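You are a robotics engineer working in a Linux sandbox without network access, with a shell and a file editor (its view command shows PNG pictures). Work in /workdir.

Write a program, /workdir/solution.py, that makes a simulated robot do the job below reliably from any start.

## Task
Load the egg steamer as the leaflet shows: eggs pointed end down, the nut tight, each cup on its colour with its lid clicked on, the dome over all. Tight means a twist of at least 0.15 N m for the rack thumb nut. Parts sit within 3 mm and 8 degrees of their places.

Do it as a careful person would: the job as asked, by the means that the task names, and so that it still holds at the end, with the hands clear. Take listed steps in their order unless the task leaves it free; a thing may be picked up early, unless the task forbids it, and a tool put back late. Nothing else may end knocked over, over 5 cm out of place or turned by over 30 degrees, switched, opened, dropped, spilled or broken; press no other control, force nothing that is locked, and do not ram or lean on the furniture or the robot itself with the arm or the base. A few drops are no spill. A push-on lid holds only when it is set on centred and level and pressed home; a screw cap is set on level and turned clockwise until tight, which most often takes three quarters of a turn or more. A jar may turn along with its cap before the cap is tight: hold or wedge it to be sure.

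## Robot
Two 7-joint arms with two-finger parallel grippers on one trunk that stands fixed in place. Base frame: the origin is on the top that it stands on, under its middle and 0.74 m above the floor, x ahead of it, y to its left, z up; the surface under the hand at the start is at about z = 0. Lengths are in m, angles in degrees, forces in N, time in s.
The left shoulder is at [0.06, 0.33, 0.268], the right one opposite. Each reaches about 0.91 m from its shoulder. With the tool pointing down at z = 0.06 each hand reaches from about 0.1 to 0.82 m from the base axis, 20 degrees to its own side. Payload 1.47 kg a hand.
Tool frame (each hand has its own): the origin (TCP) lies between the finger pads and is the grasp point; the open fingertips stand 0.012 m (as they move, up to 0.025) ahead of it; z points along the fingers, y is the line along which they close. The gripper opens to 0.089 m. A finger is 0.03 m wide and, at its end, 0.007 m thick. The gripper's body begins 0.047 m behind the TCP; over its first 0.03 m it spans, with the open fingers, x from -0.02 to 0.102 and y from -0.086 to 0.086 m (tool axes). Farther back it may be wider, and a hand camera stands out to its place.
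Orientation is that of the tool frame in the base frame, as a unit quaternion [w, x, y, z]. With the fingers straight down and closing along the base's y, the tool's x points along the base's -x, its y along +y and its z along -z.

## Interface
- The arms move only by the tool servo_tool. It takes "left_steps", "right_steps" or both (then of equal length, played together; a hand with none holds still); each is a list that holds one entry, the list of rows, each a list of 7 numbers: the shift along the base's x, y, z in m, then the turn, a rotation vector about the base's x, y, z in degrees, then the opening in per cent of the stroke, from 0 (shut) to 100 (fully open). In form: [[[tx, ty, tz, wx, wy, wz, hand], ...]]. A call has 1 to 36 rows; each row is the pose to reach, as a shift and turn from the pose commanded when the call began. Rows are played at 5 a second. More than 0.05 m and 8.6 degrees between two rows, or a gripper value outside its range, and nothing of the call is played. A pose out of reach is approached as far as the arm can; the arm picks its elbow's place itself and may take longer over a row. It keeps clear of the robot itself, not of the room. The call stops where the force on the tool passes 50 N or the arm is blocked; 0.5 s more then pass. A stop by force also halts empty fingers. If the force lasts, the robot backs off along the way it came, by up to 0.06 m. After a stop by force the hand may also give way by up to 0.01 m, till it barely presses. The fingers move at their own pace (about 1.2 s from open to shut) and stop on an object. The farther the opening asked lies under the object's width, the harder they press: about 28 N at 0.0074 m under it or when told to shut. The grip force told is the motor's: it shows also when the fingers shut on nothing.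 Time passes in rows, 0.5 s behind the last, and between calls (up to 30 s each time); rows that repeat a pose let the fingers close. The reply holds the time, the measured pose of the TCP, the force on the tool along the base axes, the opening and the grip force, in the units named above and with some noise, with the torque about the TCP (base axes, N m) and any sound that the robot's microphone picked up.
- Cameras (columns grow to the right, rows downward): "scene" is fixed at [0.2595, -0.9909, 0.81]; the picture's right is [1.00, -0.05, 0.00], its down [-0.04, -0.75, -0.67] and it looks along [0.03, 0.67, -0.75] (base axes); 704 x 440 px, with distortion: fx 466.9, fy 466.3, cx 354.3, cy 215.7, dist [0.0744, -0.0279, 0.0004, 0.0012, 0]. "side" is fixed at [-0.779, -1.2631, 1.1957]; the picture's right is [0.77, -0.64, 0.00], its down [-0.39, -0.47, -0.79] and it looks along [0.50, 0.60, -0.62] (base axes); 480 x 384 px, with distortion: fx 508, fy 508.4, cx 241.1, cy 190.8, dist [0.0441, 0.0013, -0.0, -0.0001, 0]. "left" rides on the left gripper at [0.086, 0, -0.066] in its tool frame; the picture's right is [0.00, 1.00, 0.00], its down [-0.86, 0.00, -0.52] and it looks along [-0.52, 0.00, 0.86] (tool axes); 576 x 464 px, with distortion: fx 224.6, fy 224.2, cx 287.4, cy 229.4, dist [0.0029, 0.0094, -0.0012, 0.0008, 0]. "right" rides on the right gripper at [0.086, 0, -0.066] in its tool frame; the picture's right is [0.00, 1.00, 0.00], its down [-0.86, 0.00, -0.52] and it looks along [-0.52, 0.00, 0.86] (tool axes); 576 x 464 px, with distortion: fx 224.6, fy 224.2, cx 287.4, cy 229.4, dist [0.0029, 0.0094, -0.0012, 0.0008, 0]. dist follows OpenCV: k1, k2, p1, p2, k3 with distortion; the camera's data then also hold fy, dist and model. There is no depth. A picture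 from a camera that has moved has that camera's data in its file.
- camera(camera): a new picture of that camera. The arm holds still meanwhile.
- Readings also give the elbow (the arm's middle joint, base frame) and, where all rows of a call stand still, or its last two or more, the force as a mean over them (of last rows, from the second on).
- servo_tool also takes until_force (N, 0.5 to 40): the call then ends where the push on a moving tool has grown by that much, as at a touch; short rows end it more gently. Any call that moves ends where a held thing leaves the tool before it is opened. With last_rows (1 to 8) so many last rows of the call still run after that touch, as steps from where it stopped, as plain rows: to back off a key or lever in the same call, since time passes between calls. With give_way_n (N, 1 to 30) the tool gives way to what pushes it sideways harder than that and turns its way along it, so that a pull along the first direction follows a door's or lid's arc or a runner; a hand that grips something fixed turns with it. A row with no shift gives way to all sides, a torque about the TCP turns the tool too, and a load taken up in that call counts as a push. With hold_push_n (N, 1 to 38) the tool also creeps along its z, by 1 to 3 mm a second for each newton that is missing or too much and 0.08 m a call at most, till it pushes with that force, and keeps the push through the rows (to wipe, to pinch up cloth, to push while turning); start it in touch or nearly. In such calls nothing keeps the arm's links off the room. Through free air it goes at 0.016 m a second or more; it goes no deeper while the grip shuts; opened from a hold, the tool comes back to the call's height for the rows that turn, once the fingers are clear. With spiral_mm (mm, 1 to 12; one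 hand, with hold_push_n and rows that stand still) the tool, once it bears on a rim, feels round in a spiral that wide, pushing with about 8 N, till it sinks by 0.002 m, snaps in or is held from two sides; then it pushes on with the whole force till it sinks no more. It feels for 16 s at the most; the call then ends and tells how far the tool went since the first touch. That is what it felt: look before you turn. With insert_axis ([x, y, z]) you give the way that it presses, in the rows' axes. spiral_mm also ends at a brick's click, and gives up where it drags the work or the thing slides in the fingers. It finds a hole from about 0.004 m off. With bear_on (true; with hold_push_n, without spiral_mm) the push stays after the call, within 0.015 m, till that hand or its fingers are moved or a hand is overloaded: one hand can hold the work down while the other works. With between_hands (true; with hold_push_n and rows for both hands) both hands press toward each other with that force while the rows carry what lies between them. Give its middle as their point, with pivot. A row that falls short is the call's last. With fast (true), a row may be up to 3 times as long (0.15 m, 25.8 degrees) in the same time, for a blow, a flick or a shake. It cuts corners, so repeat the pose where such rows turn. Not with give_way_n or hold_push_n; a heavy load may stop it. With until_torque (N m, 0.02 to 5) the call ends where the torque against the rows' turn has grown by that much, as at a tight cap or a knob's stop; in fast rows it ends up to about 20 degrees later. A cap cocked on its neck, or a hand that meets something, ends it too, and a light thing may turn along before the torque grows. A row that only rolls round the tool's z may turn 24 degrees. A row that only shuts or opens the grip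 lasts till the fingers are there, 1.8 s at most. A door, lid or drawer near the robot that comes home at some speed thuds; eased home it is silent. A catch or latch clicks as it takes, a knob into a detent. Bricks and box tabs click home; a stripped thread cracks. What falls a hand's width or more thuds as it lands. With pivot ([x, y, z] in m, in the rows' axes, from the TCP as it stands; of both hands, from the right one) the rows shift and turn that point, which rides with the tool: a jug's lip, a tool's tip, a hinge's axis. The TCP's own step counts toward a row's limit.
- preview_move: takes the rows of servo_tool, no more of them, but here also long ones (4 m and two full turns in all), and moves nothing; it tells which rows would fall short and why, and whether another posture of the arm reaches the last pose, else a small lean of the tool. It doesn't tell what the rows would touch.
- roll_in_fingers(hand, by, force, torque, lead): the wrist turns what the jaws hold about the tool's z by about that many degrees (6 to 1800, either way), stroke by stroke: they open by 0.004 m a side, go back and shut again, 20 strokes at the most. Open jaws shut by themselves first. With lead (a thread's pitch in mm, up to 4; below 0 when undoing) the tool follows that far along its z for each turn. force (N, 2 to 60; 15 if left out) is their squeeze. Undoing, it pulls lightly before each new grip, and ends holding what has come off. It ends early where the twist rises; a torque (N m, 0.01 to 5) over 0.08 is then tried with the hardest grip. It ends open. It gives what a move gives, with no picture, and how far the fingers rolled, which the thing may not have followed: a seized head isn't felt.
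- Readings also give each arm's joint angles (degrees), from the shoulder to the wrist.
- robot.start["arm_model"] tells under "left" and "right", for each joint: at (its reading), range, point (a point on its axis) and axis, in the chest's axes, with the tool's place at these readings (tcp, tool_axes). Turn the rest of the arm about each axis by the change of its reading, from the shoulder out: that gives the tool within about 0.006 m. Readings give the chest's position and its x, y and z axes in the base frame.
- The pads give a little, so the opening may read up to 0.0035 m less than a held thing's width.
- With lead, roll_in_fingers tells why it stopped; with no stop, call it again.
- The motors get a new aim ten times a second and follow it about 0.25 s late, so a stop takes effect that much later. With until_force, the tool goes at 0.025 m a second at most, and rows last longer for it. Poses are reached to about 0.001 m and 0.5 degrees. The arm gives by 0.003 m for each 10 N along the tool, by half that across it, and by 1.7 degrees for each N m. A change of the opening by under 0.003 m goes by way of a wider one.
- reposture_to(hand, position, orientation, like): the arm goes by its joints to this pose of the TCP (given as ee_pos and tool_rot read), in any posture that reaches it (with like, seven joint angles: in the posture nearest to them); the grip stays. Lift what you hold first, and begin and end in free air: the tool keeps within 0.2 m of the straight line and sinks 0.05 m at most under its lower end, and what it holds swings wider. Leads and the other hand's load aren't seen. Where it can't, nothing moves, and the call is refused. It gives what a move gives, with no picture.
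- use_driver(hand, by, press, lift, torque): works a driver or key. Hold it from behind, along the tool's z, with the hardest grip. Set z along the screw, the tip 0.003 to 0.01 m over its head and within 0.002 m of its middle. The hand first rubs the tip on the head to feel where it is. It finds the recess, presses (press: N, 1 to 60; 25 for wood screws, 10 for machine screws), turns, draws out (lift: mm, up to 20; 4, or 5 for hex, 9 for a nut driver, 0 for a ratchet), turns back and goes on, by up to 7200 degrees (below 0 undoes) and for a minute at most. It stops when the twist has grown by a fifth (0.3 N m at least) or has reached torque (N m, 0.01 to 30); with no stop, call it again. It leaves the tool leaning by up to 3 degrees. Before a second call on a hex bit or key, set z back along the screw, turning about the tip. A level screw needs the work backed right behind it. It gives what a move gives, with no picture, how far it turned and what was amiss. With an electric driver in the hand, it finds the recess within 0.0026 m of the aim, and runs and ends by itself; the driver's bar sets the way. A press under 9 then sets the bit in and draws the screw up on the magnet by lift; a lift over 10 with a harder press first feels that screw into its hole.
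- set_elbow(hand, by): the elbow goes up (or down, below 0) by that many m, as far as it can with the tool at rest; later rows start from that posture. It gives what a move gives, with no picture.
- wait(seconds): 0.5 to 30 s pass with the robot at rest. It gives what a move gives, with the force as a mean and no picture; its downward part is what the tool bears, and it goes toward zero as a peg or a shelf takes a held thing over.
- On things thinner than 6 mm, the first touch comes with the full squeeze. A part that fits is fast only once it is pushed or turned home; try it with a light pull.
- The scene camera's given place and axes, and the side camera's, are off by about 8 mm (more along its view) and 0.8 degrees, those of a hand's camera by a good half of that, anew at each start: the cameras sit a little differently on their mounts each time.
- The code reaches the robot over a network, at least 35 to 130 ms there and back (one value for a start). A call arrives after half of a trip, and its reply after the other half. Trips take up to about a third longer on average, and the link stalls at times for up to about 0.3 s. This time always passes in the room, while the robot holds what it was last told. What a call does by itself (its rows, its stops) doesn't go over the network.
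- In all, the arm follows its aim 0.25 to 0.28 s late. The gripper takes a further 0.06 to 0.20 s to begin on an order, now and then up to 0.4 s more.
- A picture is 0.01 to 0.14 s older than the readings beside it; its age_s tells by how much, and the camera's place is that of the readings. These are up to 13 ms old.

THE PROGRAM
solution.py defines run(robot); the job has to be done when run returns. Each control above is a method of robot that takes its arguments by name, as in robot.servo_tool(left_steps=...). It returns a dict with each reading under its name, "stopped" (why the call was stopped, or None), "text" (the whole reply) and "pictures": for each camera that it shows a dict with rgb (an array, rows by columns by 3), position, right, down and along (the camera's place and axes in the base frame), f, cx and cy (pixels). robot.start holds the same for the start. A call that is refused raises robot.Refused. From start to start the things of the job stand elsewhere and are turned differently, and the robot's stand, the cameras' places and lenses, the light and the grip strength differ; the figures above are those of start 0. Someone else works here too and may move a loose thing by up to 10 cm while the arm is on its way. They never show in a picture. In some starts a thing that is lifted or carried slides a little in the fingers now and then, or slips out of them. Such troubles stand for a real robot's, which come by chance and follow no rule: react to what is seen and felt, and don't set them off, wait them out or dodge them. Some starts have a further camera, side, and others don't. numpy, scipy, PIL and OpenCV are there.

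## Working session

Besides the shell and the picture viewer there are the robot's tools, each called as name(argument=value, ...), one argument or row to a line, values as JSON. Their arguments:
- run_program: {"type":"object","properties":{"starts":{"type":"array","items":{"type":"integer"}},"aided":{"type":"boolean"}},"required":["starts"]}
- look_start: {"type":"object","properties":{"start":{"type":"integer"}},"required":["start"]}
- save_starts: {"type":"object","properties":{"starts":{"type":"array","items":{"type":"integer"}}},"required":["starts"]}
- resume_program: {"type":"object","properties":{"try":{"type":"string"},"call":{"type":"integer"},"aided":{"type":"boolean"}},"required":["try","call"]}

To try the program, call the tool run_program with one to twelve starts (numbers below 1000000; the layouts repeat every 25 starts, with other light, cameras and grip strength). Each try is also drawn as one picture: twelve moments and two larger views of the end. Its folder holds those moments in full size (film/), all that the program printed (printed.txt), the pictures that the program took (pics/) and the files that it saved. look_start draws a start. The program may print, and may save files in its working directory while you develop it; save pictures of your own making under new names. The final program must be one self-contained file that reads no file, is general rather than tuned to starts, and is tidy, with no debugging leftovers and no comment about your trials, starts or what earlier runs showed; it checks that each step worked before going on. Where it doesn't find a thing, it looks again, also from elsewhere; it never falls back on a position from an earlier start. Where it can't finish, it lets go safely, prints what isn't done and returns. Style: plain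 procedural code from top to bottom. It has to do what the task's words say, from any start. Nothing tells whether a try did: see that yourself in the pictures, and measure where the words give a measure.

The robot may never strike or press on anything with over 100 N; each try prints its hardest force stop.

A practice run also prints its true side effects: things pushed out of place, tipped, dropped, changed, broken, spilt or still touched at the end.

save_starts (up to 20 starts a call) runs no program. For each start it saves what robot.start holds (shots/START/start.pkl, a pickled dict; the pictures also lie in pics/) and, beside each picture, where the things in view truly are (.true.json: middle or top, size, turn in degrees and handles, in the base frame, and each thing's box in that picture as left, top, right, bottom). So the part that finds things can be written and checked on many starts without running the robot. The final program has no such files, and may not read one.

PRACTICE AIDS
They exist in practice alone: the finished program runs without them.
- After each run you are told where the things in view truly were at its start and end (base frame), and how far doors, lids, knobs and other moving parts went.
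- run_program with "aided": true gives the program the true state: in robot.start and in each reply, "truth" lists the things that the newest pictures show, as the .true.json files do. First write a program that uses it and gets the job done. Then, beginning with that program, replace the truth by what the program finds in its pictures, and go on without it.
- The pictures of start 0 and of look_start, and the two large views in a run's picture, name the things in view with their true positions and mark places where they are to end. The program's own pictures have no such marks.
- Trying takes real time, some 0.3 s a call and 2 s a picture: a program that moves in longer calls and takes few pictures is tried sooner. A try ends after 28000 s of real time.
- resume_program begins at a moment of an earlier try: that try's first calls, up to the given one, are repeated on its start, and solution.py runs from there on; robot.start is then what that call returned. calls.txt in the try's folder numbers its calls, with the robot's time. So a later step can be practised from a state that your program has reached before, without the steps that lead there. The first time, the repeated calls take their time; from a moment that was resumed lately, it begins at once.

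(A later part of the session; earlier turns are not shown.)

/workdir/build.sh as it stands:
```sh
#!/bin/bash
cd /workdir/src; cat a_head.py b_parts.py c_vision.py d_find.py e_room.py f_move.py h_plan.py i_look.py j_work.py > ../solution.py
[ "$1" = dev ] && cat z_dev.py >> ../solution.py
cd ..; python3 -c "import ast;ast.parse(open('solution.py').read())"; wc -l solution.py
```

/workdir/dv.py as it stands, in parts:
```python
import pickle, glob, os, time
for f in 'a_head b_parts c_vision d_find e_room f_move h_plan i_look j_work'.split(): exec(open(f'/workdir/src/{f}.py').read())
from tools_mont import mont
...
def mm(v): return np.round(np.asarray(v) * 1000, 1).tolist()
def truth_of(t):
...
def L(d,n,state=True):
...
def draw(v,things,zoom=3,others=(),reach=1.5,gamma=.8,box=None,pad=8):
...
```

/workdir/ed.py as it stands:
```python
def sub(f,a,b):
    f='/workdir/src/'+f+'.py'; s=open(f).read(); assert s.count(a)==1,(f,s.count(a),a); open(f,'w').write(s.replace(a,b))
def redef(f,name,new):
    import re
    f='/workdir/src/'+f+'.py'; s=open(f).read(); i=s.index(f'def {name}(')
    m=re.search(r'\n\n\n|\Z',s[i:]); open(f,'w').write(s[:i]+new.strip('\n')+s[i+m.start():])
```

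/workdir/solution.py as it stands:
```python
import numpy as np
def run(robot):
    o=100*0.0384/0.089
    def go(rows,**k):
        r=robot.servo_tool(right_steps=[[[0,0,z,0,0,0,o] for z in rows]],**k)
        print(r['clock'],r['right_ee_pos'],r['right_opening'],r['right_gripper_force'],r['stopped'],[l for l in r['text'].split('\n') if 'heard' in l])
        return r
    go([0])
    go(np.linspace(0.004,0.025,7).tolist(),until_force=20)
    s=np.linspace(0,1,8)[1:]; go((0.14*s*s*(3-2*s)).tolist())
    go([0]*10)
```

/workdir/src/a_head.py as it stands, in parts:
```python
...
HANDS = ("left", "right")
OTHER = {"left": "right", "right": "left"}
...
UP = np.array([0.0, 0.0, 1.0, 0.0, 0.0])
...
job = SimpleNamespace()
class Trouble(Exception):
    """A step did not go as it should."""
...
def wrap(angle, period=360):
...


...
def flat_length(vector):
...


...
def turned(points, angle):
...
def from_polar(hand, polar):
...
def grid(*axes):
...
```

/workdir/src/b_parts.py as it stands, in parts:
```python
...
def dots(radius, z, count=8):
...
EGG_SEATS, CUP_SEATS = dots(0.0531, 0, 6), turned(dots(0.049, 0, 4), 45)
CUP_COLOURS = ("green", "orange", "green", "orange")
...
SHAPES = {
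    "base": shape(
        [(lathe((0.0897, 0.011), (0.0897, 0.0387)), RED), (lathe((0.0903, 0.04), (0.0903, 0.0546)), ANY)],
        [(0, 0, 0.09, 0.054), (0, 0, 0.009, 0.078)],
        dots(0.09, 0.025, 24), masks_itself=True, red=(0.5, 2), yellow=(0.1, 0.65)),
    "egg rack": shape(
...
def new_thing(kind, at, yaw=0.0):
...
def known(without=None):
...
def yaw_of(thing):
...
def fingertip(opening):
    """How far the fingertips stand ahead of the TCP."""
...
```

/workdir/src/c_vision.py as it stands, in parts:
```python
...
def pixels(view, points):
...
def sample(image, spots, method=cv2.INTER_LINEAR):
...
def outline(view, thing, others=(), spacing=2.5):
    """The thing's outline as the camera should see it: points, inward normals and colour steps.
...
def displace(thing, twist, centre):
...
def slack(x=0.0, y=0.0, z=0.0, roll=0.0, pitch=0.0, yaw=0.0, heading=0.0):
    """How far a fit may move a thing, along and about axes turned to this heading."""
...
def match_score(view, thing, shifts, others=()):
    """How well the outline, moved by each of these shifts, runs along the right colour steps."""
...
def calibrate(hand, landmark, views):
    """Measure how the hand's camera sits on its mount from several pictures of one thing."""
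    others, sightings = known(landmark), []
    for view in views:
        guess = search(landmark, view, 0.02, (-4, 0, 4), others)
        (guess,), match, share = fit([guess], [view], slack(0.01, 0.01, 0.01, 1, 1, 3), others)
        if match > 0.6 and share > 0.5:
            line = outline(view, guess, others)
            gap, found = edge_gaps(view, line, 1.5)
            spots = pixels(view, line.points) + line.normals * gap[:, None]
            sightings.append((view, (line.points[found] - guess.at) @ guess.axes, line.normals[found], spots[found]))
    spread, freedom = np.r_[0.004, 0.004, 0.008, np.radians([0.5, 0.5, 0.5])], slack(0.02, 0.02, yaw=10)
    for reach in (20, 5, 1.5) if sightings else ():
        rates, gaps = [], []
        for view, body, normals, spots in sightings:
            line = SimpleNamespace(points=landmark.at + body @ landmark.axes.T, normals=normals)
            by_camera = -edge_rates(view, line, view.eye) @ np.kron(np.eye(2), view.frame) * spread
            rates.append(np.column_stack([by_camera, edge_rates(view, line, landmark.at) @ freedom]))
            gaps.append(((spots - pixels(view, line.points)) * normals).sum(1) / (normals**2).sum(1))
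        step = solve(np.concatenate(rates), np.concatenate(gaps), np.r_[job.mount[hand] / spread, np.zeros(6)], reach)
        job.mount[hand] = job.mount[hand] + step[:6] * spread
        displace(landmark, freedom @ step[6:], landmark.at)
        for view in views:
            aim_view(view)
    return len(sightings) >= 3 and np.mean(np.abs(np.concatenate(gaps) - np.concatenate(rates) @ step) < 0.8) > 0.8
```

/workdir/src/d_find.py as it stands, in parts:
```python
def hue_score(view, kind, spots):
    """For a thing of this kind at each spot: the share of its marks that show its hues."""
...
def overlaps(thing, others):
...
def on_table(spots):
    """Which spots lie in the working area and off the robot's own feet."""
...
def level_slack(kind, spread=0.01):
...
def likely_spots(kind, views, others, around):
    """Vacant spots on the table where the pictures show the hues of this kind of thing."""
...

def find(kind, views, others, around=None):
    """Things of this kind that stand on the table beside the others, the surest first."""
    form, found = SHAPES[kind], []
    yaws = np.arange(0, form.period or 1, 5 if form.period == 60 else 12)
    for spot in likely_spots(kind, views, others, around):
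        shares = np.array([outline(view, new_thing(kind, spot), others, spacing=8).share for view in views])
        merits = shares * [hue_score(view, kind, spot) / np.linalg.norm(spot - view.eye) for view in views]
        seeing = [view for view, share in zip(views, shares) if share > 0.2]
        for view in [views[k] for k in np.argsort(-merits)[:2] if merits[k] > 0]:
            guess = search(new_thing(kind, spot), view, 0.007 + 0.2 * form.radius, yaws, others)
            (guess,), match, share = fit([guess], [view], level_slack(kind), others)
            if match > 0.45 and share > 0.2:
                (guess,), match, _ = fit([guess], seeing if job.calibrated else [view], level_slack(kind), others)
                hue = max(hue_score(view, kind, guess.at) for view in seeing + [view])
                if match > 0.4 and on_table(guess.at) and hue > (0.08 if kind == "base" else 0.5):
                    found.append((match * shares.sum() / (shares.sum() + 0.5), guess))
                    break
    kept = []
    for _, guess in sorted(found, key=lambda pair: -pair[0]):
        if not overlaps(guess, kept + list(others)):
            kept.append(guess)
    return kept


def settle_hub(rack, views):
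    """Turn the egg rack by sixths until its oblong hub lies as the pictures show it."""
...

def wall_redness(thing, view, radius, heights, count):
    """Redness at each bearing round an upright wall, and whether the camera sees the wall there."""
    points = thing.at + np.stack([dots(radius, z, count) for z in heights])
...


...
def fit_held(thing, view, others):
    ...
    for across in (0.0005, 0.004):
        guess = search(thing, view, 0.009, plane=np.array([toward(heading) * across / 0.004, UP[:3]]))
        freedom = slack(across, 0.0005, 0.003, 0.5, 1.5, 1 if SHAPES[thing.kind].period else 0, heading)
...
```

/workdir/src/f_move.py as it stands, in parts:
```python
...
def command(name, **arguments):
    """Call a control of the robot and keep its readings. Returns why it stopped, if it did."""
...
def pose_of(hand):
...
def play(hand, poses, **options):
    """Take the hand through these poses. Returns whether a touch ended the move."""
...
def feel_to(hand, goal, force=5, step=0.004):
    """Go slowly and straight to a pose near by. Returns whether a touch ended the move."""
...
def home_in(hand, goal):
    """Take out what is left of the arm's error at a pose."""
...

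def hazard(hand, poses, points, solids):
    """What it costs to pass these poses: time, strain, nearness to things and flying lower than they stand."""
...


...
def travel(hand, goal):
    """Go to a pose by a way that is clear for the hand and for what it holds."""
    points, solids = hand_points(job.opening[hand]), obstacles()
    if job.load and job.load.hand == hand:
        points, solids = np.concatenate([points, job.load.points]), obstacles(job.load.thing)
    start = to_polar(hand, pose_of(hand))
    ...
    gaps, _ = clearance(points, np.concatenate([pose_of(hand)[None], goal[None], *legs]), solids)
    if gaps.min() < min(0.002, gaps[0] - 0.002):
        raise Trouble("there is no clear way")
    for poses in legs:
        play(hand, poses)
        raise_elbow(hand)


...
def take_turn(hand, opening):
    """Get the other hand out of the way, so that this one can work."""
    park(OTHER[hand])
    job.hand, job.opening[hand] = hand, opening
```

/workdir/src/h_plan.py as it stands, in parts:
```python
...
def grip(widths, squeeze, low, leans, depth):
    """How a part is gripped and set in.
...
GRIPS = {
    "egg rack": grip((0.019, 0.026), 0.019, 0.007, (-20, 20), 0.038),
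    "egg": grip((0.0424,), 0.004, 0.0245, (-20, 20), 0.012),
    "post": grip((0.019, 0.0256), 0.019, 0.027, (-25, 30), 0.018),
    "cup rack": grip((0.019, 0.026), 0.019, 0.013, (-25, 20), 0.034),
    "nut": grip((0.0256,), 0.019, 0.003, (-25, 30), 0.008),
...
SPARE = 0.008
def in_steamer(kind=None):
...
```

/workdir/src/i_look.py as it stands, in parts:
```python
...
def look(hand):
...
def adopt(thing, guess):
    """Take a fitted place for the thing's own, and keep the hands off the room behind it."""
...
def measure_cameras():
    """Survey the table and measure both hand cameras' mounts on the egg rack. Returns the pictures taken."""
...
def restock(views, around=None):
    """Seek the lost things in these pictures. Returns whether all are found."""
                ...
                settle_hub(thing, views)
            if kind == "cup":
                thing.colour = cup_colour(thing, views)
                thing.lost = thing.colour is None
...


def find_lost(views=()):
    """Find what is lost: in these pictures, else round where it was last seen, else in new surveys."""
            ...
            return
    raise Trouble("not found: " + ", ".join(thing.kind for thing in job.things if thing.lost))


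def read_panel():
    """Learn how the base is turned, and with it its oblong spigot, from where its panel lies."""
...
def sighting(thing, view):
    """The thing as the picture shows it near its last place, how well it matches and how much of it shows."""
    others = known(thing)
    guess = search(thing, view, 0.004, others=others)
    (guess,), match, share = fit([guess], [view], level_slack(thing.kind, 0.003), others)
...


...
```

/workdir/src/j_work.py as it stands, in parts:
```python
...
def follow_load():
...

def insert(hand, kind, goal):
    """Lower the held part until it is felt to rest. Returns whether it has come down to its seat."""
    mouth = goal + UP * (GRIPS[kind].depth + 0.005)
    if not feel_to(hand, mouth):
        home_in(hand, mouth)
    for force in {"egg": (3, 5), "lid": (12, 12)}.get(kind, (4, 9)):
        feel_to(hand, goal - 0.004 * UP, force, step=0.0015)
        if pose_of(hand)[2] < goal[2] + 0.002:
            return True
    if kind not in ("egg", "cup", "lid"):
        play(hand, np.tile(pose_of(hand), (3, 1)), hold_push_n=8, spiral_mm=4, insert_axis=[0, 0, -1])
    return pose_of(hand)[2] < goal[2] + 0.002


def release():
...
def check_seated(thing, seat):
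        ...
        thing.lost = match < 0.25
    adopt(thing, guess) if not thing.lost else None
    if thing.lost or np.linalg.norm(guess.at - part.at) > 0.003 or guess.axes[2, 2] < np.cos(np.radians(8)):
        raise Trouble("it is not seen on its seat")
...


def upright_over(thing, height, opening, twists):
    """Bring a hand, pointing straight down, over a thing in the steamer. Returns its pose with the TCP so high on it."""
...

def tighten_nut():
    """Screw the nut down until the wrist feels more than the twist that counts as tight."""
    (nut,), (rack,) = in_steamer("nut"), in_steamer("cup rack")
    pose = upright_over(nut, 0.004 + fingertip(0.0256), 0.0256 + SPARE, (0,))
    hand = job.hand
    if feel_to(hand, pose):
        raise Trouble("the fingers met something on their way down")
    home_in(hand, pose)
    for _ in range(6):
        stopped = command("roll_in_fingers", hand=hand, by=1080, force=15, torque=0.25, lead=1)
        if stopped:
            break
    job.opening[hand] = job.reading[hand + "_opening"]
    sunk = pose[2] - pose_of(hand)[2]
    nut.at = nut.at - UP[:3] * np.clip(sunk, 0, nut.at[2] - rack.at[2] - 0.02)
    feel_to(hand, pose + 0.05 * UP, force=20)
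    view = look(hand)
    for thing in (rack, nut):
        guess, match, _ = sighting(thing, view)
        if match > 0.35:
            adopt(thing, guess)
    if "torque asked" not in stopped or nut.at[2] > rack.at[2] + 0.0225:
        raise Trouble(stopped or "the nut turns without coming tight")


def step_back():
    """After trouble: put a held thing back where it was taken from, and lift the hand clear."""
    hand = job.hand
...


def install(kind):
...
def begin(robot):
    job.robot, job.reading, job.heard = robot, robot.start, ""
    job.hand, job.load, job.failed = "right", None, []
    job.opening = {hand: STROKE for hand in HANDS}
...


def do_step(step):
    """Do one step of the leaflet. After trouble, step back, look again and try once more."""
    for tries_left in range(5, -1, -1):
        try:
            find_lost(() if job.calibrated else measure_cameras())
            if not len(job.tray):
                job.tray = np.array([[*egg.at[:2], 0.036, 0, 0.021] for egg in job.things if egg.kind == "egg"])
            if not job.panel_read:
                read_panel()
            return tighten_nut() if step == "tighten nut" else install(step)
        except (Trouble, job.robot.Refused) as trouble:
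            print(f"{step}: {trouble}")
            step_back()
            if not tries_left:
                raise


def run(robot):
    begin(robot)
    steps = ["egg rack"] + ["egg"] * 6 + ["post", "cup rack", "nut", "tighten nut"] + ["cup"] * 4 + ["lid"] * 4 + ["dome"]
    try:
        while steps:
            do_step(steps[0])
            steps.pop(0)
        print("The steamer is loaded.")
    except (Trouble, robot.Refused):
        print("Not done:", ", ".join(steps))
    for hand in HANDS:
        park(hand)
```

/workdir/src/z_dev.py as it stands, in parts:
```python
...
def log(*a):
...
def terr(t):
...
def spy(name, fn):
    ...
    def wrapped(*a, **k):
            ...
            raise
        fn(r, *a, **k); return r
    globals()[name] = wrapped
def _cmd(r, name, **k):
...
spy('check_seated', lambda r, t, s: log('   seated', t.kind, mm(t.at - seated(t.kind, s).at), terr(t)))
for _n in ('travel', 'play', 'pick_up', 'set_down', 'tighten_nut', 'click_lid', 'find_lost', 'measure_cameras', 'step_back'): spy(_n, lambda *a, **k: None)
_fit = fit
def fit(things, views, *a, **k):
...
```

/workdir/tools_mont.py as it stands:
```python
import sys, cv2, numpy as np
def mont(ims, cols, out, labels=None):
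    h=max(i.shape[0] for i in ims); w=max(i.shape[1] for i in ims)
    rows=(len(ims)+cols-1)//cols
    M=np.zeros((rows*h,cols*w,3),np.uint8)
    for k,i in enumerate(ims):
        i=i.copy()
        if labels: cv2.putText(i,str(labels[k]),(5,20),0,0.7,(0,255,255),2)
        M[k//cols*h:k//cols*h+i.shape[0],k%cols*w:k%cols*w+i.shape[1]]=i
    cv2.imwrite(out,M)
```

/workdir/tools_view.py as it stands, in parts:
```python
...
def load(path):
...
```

```bash
cd /workdir && python3 - <<'E'
from ed import *
redef('c_vision','search','''
def search(thing, views, radius, yaws=(0,), others=(), plane=np.eye(3)[:2]):
    """A copy of the thing, moved over a grid in a plane and turned to where it best matches the pictures."""
    pitch = max(0.001, 1.3 * min(np.linalg.norm(thing.at - view.eye) / view.lens["f"] for view in views))
    line = np.arange(-(radius // pitch), radius // pitch + 1) * pitch
    shifts, best = grid(line, line) @ plane, (-np.inf, None)
    for yaw in yaws:
        guess = SimpleNamespace(**vars(thing))
        displace(guess, np.r_[np.zeros(5), np.radians(yaw)], thing.at)
        scores = sum(match_score(view, guess, shifts, others) for view in views)
        guess.at = guess.at + shifts[scores.argmax()]
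        if scores.max() > best[0]:
            best = scores.max(), guess
    return best[1]
''')
sub('c_vision','search(landmark, view, 0.02','search(landmark, [view], 0.02')
sub('d_find','search(thing, view, 0.009','search(thing, [view], 0.009')
sub('i_look','search(thing, view, 0.004','search(thing, [view], 0.004')
redef('d_find','find','''
def find(kind, views, others, around=None):
    """Things of this kind that stand on the table beside the others, the surest first."""
    form, found = SHAPES[kind], []
    yaws = np.arange(0, form.period or 1, 5 if form.period == 60 else 12)
    for spot in likely_spots(kind, views, others, around):
        shares = np.array([outline(view, new_thing(kind, spot), others, spacing=8).share for view in views])
        merits = shares * [hue_score(view, kind, spot) / np.linalg.norm(spot - view.eye) for view in views]
        seeing = [view for view, share in zip(views, shares) if share > 0.2]
        best = [views[k] for k in np.argsort(-merits)[:4] if merits[k] > 0]
        for group in [best] * bool(best and form.period and job.calibrated) + [[view] for view in best[:2]]:
            guess = search(new_thing(kind, spot), group, 0.007 + 0.2 * form.radius, yaws, others)
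            (guess,), match, share = fit([guess], group, level_slack(kind), others)
            if match > 0.45 and share > 0.2:
                (guess,), match, _ = fit([guess], seeing if job.calibrated else group, level_slack(kind), others)
                hue = max(hue_score(view, kind, guess.at) for view in seeing + group)
                if match > 0.4 and on_table(guess.at) and hue > (0.08 if kind == "base" else 0.5):
                    found.append((match * shares.sum() / (shares.sum() + 0.5), guess))
                    break
    kept = []
    for _, guess in sorted(found, key=lambda pair: -pair[0]):
        if not overlaps(guess, kept + list(others)):
            kept.append(guess)
    return kept
''')
sub('d_find','''def wall_redness(''','''def settle_rings(rack, views):
    """Turn the cup rack by a quarter if its orange rings show where the green ones were thought to be."""
    rings = rack.at + (CUP_SEATS[:, None] + dots(0.026, 0.01, 24)) @ rack.axes.T
    redness = sum(sample(view.hues["red"] * view.free, pixels(view, rings)).sum(1) for view in views)
    if redness @ [1 if colour == "green" else -1 for colour in CUP_COLOURS] > 0:
        rack.axes = turned(rack.axes.T, 90).T


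def wall_redness(''')
sub('i_look','''            if kind == "cup":
''','''            if kind == "cup rack":
                settle_rings(thing, views)
            if kind == "cup":
''')
# motion
sub('f_move','''def hazard(''','''def slowed(hand, poses):
    """The same way in the short steps that suit a loaded hand, shortest up and down."""
    start = pose_of(hand)
    start[3] = poses[0, 3] + wrap(start[3] - poses[0, 3])
    poses = np.vstack([start, poses])
    steps = np.diff(poses, axis=0)
    rows = np.r_[0, np.cumsum(np.maximum(np.hypot(flat_length(steps) / 0.022, steps[:, 2] / 0.006), 1))]
    ticks = np.linspace(0, rows[-1], int(rows[-1]) + 2)[1:]
    return np.column_stack([np.interp(ticks, rows, column) for column in poses.T])


def hazard(''')
sub('f_move','''    if job.load and job.load.hand == hand:
        points, solids =''','''    loaded = job.load and job.load.hand == hand
    if loaded:
        points, solids =''')
sub('f_move','min(0.002, gaps[0] - 0.002)','min(0.002, gaps[:2].min() - 0.002)')
sub('f_move','''        play(hand, poses)
        raise_elbow''','''        play(hand, slowed(hand, poses) if loaded else poses)
        raise_elbow''')
redef('f_move','park','''
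def twisted(hand):
    """Whether the upper arm has rolled over, which leaves the shoulder little room to turn."""
    return abs(job.reading[hand + "_joint angles"][2]) > 90


def park(hand):
    heading = 25 if hand == "left" else -75
    pose = from_polar(hand, [0.35, heading, 0.32, 0, 0])
    if np.linalg.norm(pose_of(hand)[:3] - pose[:3]) > 0.02:
        travel(hand, pose)
    if twisted(hand):
        command("reposture_to", hand=hand, position=job.reading[hand + "_ee_pos"],
                orientation=job.reading[hand + "_tool_rot"], like=[heading, -25, 0, 135, 0, 70, 0])
''')
sub('f_move','''    park(OTHER[hand])
''','''    park(OTHER[hand])
    if twisted(hand):
        park(hand)
''')
sub('h_plan','grip((0.0424,), 0.004,','grip((0.0424,), 0.0058,')
redef('j_work','insert','''
def insert(hand, kind, goal):
    """Lower the held part until it is felt to rest. Returns whether it has come down to its seat."""
    mouth, home = goal + UP * (GRIPS[kind].depth + 0.005), goal[2] + min(0.004, 0.4 * GRIPS[kind].depth)
    if not feel_to(hand, mouth):
        home_in(hand, mouth)
    for force in {"egg": (3, 5), "lid": (12, 12)}.get(kind, (4, 9)):
        feel_to(hand, goal - 0.004 * UP, force, step=0.0015)
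        if pose_of(hand)[2] < home:
            return True
    if kind not in ("egg", "cup", "lid"):
        play(hand, np.tile(pose_of(hand), (3, 1)), hold_push_n=8, spiral_mm=4, insert_axis=[0, 0, -1])
    return pose_of(hand)[2] < home
''')
sub('j_work','''    adopt(thing, guess) if not thing.lost else None
    if thing.lost or''','''    thing.at, thing.axes = guess.at, guess.axes
    if thing.lost or''')
redef('j_work','tighten_nut','''
def tighten_nut():
    """Screw the nut down until the wrist feels more than the twist that counts as tight."""
    (nut,), (rack,) = in_steamer("nut"), in_steamer("cup rack")
    pose = upright_over(nut, 0.004 + fingertip(0.0256), 0.0256 + SPARE, (0,))
    hand = job.hand
    if feel_to(hand, pose):
        raise Trouble("the fingers met something on their way down")
    home_in(hand, pose)
    for _ in range(6):
        stopped = command("roll_in_fingers", hand=hand, by=1080, force=15, torque=0.25, lead=1)
        if stopped:
            break
    job.opening[hand] = job.reading[hand + "_opening"]
    feel_to(hand, pose + 0.05 * UP, force=20)
    view = look(hand)
    guess, match, _ = sighting(rack, view)
    if match > 0.35:
        adopt(rack, guess)
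    guess = search(nut, [view], 0.008, plane=np.outer([0, 1], UP[:3]))
    (guess,), match, _ = fit([guess], [view], slack(0.0005, 0.0005, 0.003), known(nut))
    adopt(nut, guess)
    if "torque asked" not in stopped:
        raise Trouble(stopped or "the nut turns without coming tight")
    if match < 0.35 or nut.at[2] > rack.at[2] + 0.023:
        raise Trouble("the nut is not seen down on the rack")
''')
redef('j_work','step_back','''
def put_back():
    """Bring a held thing back over the place that it was taken from."""
    if job.load:
        travel(job.hand, job.load.taken + 0.025 * UP)


def let_go():
    """Lower a held thing straight down until it rests and release it. Lift the hand clear."""
    hand = job.hand
    if job.load:
        feel_to(hand, pose_of(hand) - UP * (pose_of(hand)[2] - job.load.taken[2] + 0.004), force=4, step=0.002)
        follow_load()
        release()
    if pose_of(hand)[2] < 0.25:
        feel_to(hand, pose_of(hand) + 0.025 * UP, force=20)
''')
redef('j_work','do_step','''
def do_step(step):
    """Do one step of the leaflet, once the places of all things are known."""
    find_lost(() if job.calibrated else measure_cameras())
    if not len(job.tray):
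        job.tray = np.array([[*egg.at[:2], 0.036, 0, 0.021] for egg in job.things if egg.kind == "egg"])
    if not job.panel_read:
        read_panel()
    if step == "tighten nut":
        tighten_nut()
    else:
        install(step)


def attempt(label, action, *arguments):
    """Do something and tell whether it went well."""
    try:
        action(*arguments)
    except (Trouble, job.robot.Refused) as trouble:
        print(f"{label}: {trouble}")
        return False
    return True
''')
redef('j_work','run','''
def run(robot):
    begin(robot)
    steps = ["egg rack"] + ["egg"] * 6 + ["post", "cup rack", "nut", "tighten nut"] + ["cup"] * 4 + ["lid"] * 4 + ["dome"]
    troubles = 0
    while steps and troubles < 6 and job.vain_searches < 2:
        if attempt(steps[0], do_step, steps[0]):
            steps, troubles = steps[1:], 0
        else:
            troubles += 1
            attempt("putting back", put_back)
            attempt("letting go", let_go)
    for hand in HANDS:
        attempt("parking", park, hand)
    print("Not done: " + ", ".join(steps) if steps else "The steamer is loaded.")
''')
sub('j_work','job.hand, job.load, job.failed = "right", None, []','job.hand, job.load, job.failed, job.vain_searches = "right", None, [], 0')
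sub('i_look','''    raise Trouble("not found''','''    job.vain_searches += 1
    raise Trouble("not found''')
sub('z_dev',"'measure_cameras', 'step_back')","'measure_cameras', 'put_back', 'let_go')")
sub('z_dev',"    return r\n_run","    if sys._getframe(1).f_code.co_name in ('tighten_nut','check_seated'): log('   fit', things[0].kind, f'm{r[1]:.2f} s{r[2]:.2f}', mm(r[0][0].at), terr(r[0][0]))\n    return r\n_run")
E
tail -c 200 src/j_work.py | od -c | tail -3; ./build.sh dev; python3 - <<'E'
from dv import *
for d in ('015_start10','015_start3','015_start6','015_start0'):
    L(d,16); truth=job.truth
    V=[L(d,n,state=False) for n in range(16)]
    for t in job.things: t.lost=t.kind!='egg rack'
    t0=time.time(); print(d,restock(V),round(time.time()-t0,1))
    T=[pickle.load(open(f,'rb'))[2]['truth'] for f in sorted(glob.glob(f'runs/{d}/v0[01]*.pkl'))[:16]]
    job.truth=[x for t in T for x in t]
    for t in known():
        if SHAPES[t.kind].period: a,x=truth_of(t); print('  ',t.kind,mm(t.at-a),round(wrap(yaw_of(t)-x['yaw'],180),1))
d='015_start0'
for n in (58,60):
    v=L(d,n); print(v.name)
    if 'tighten' not in v.name: continue
    (nut,),(rack,)=in_steamer('nut'),in_steamer('cup rack')
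    guess = search(nut, [v], 0.008, plane=np.outer([0, 1], UP[:3]))
    (g,), match, _ = fit([guess], [v], slack(0.0005, 0.0005, 0.003), known(nut)); print(mm(nut.at),mm(guess.at),mm(g.at),match,mm(truth_of(nut)[0]))
E
```

```text
0000260   T   h   e       s   t   e   a   m   e   r       i   s       l
0000300   o   a   d   e   d   .   "   )
0000310
1409 solution.py
015_start10 True 51.5
   egg rack [0.0, 0.4, 0.0] 0.0
   cup rack [1.1, 0.3, 0.0] 0.1
   post [0.4, 0.3, 0.0] -1.2
015_start3 True 51.9
   egg rack [-0.5, 0.2, 0.0] 0.0
   cup rack [-0.1, 1.0, 0.0] 0.1
   post [0.6, 0.1, 0.0] -17.5
015_start6 True 57.4
   egg rack [0.1, 0.1, 0.0] -0.4
   cup rack [0.5, 0.9, 0.0] 0.1
   post [0.4, 0.2, 0.0] -0.1
015_start0 True 59.0
   egg rack [-0.9, 0.2, 0.0] -0.5
   cup rack [-0.5, 0.4, 0.0] 0.5
   post [-0.9, -0.8, 0.0] 0.8
v058_tighten_nut
[319.5, -209.0, 133.7] [319.5, -209.0, 126.7] [319.4, -209.1, 127.8] 0.8415841584158416 [320.0, -209.0, 128.0]
v060_tighten_nut
[320.6, -212.3, 133.7] [320.6, -212.3, 132.7] [320.5, -212.2, 131.9] 0.9223300970873787 [320.0, -209.0, 128.0]
```

```bash
cd /workdir && grep -v elbow runs/015_start0/log.txt | cut -c1-160 | awk '/PLAN cup rack/,0' | grep -E 'track|sight|look|seated' | head -34;  python3 - <<'E'
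from dv import *
d='015_start3'
L(d,16)
T=[t for t in job.things if t.kind=='post'][0]; T.axes=turned(np.eye(3),-76).T; T.at=np.array([.066,.096,0])
ims=[]
for n in list(range(16))+[21]:
    v=L(d,n,state=False)
    uv=pixels(v,T.at+np.array([0,0,.04]))
    if 20<uv[0]<556 and 20<uv[1]<400:
        im=draw(v,[T],others=known(T),box=230,pad=20); 
        (g,),m,s=fit([T],[v],level_slack('post'),known(T))
        cv2.putText(im,f"{n} h{hue_score(v,'post',T.at):.2f} m{m:.2f} s{s:.2f} y{yaw_of(g):.0f}",(2,14),0,.45,(0,255,0),1); ims.append(im)
mont(ims,6,'/tmp/a.png')
E
```

```text
506 look 49 pick_up left call 228
506    sight cup rack m0.72 s0.96 d [-0.1, -0.8, 0.0] terr[-0.6, -0.4, 0.0] tilt0 yaw0.5
512 look 50 pick_up left call 231
512    sight cup rack m0.85 s0.78 d [-0.5, 0.0, 0.0] terr[-1.1, -0.4, 0.0] tilt0 yaw0.5
526 look 51 set_down left call 237
526    track 9 m0.57 s0.38 [-0.1, 0.1, 0.0] y0.5 terr[-1.0, -0.6, 0.0] tilt0 yaw0.2
540 look 52 check_seated left call 243
540    sight cup rack m0.87 s0.91 d [0.9, -0.5, 0.0] terr[0.6, -0.5, 0.0] tilt0 yaw-0.4
540    seated cup rack [0.9, -0.5, 0.0] terr[0.6, -0.5, 0.0] tilt0 yaw-0.4
548 look 53 pick_up left call 246
548    sight nut m0.91 s1.00 d [-0.8, -0.2, 0.0] terr[-1.0, 0.1, 0.0] tilt0
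556 look 54 pick_up left call 251
556    sight nut m0.68 s0.96 d [-0.4, 0.5, 0.0] terr[-1.3, 0.6, 0.0] tilt0
566 look 55 set_down left call 256
566    track 10 m0.78 s0.95 [-1.0, 0.0, 0.0] y-0.1 terr[-2.0, -0.6, 0.0] tilt0 yaw0.1
577 look 56 check_seated left call 261
577    sight nut m0.71 s1.00 d [0.4, -0.1, 0.0] terr[-0.9, -1.1, -0.0] tilt0
577    seated nut [0.4, -0.1, 0.0] terr[-0.9, -1.1, -0.0] tilt0
585 look 57 upright_over left call 265
585    track 11 m0.72 s1.00 [0.4, 1.1, 0.0] y-0.4 terr[-1.7, 0.5, 0.0] tilt0 yaw-0.3
764 look 58 tighten_nut left call 272
764    sight cup rack m0.76 s0.86 d [0.2, -0.4, 0.0] terr[-0.9, -0.7, -0.0] tilt0 yaw-0.1
764    sight nut m0.85 s1.00 d [1.4, -3.6, 0.0] terr[0.9, -3.6, 5.7] tilt0
767 look 59 upright_over left call 275
767    track 11 m0.68 s1.00 [-0.3, 0.3, 0.0] y-0.0 terr[-2.0, 0.8, 0.0] tilt0 yaw-0.3
788 look 60 tighten_nut left call 280
788    sight cup rack m0.76 s0.85 d [0.1, -0.4, 0.0] terr[-0.1, -0.8, -0.0] tilt0 yaw-0.1
788    sight nut m0.80 s1.00 d [0.3, -1.1, 0.0] terr[0.9, -4.3, 5.7] tilt0
791 look 61 upright_over left call 283
791    track 11 m0.65 s1.00 [-0.1, 0.3, 0.0] y0.1 terr[-2.1, 1.1, 0.0] tilt0 yaw-0.3
811 look 62 tighten_nut left call 287
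811    sight cup rack m0.76 s0.85 d [0.2, -0.2, 0.0] terr[-0.1, -0.8, -0.0] tilt0 yaw0.3
811    sight nut m0.66 s1.00 d [0.2, -0.4, 0.0] terr[1.0, -4.4, 5.7] tilt0
815 look 63 upright_over left call 290
```

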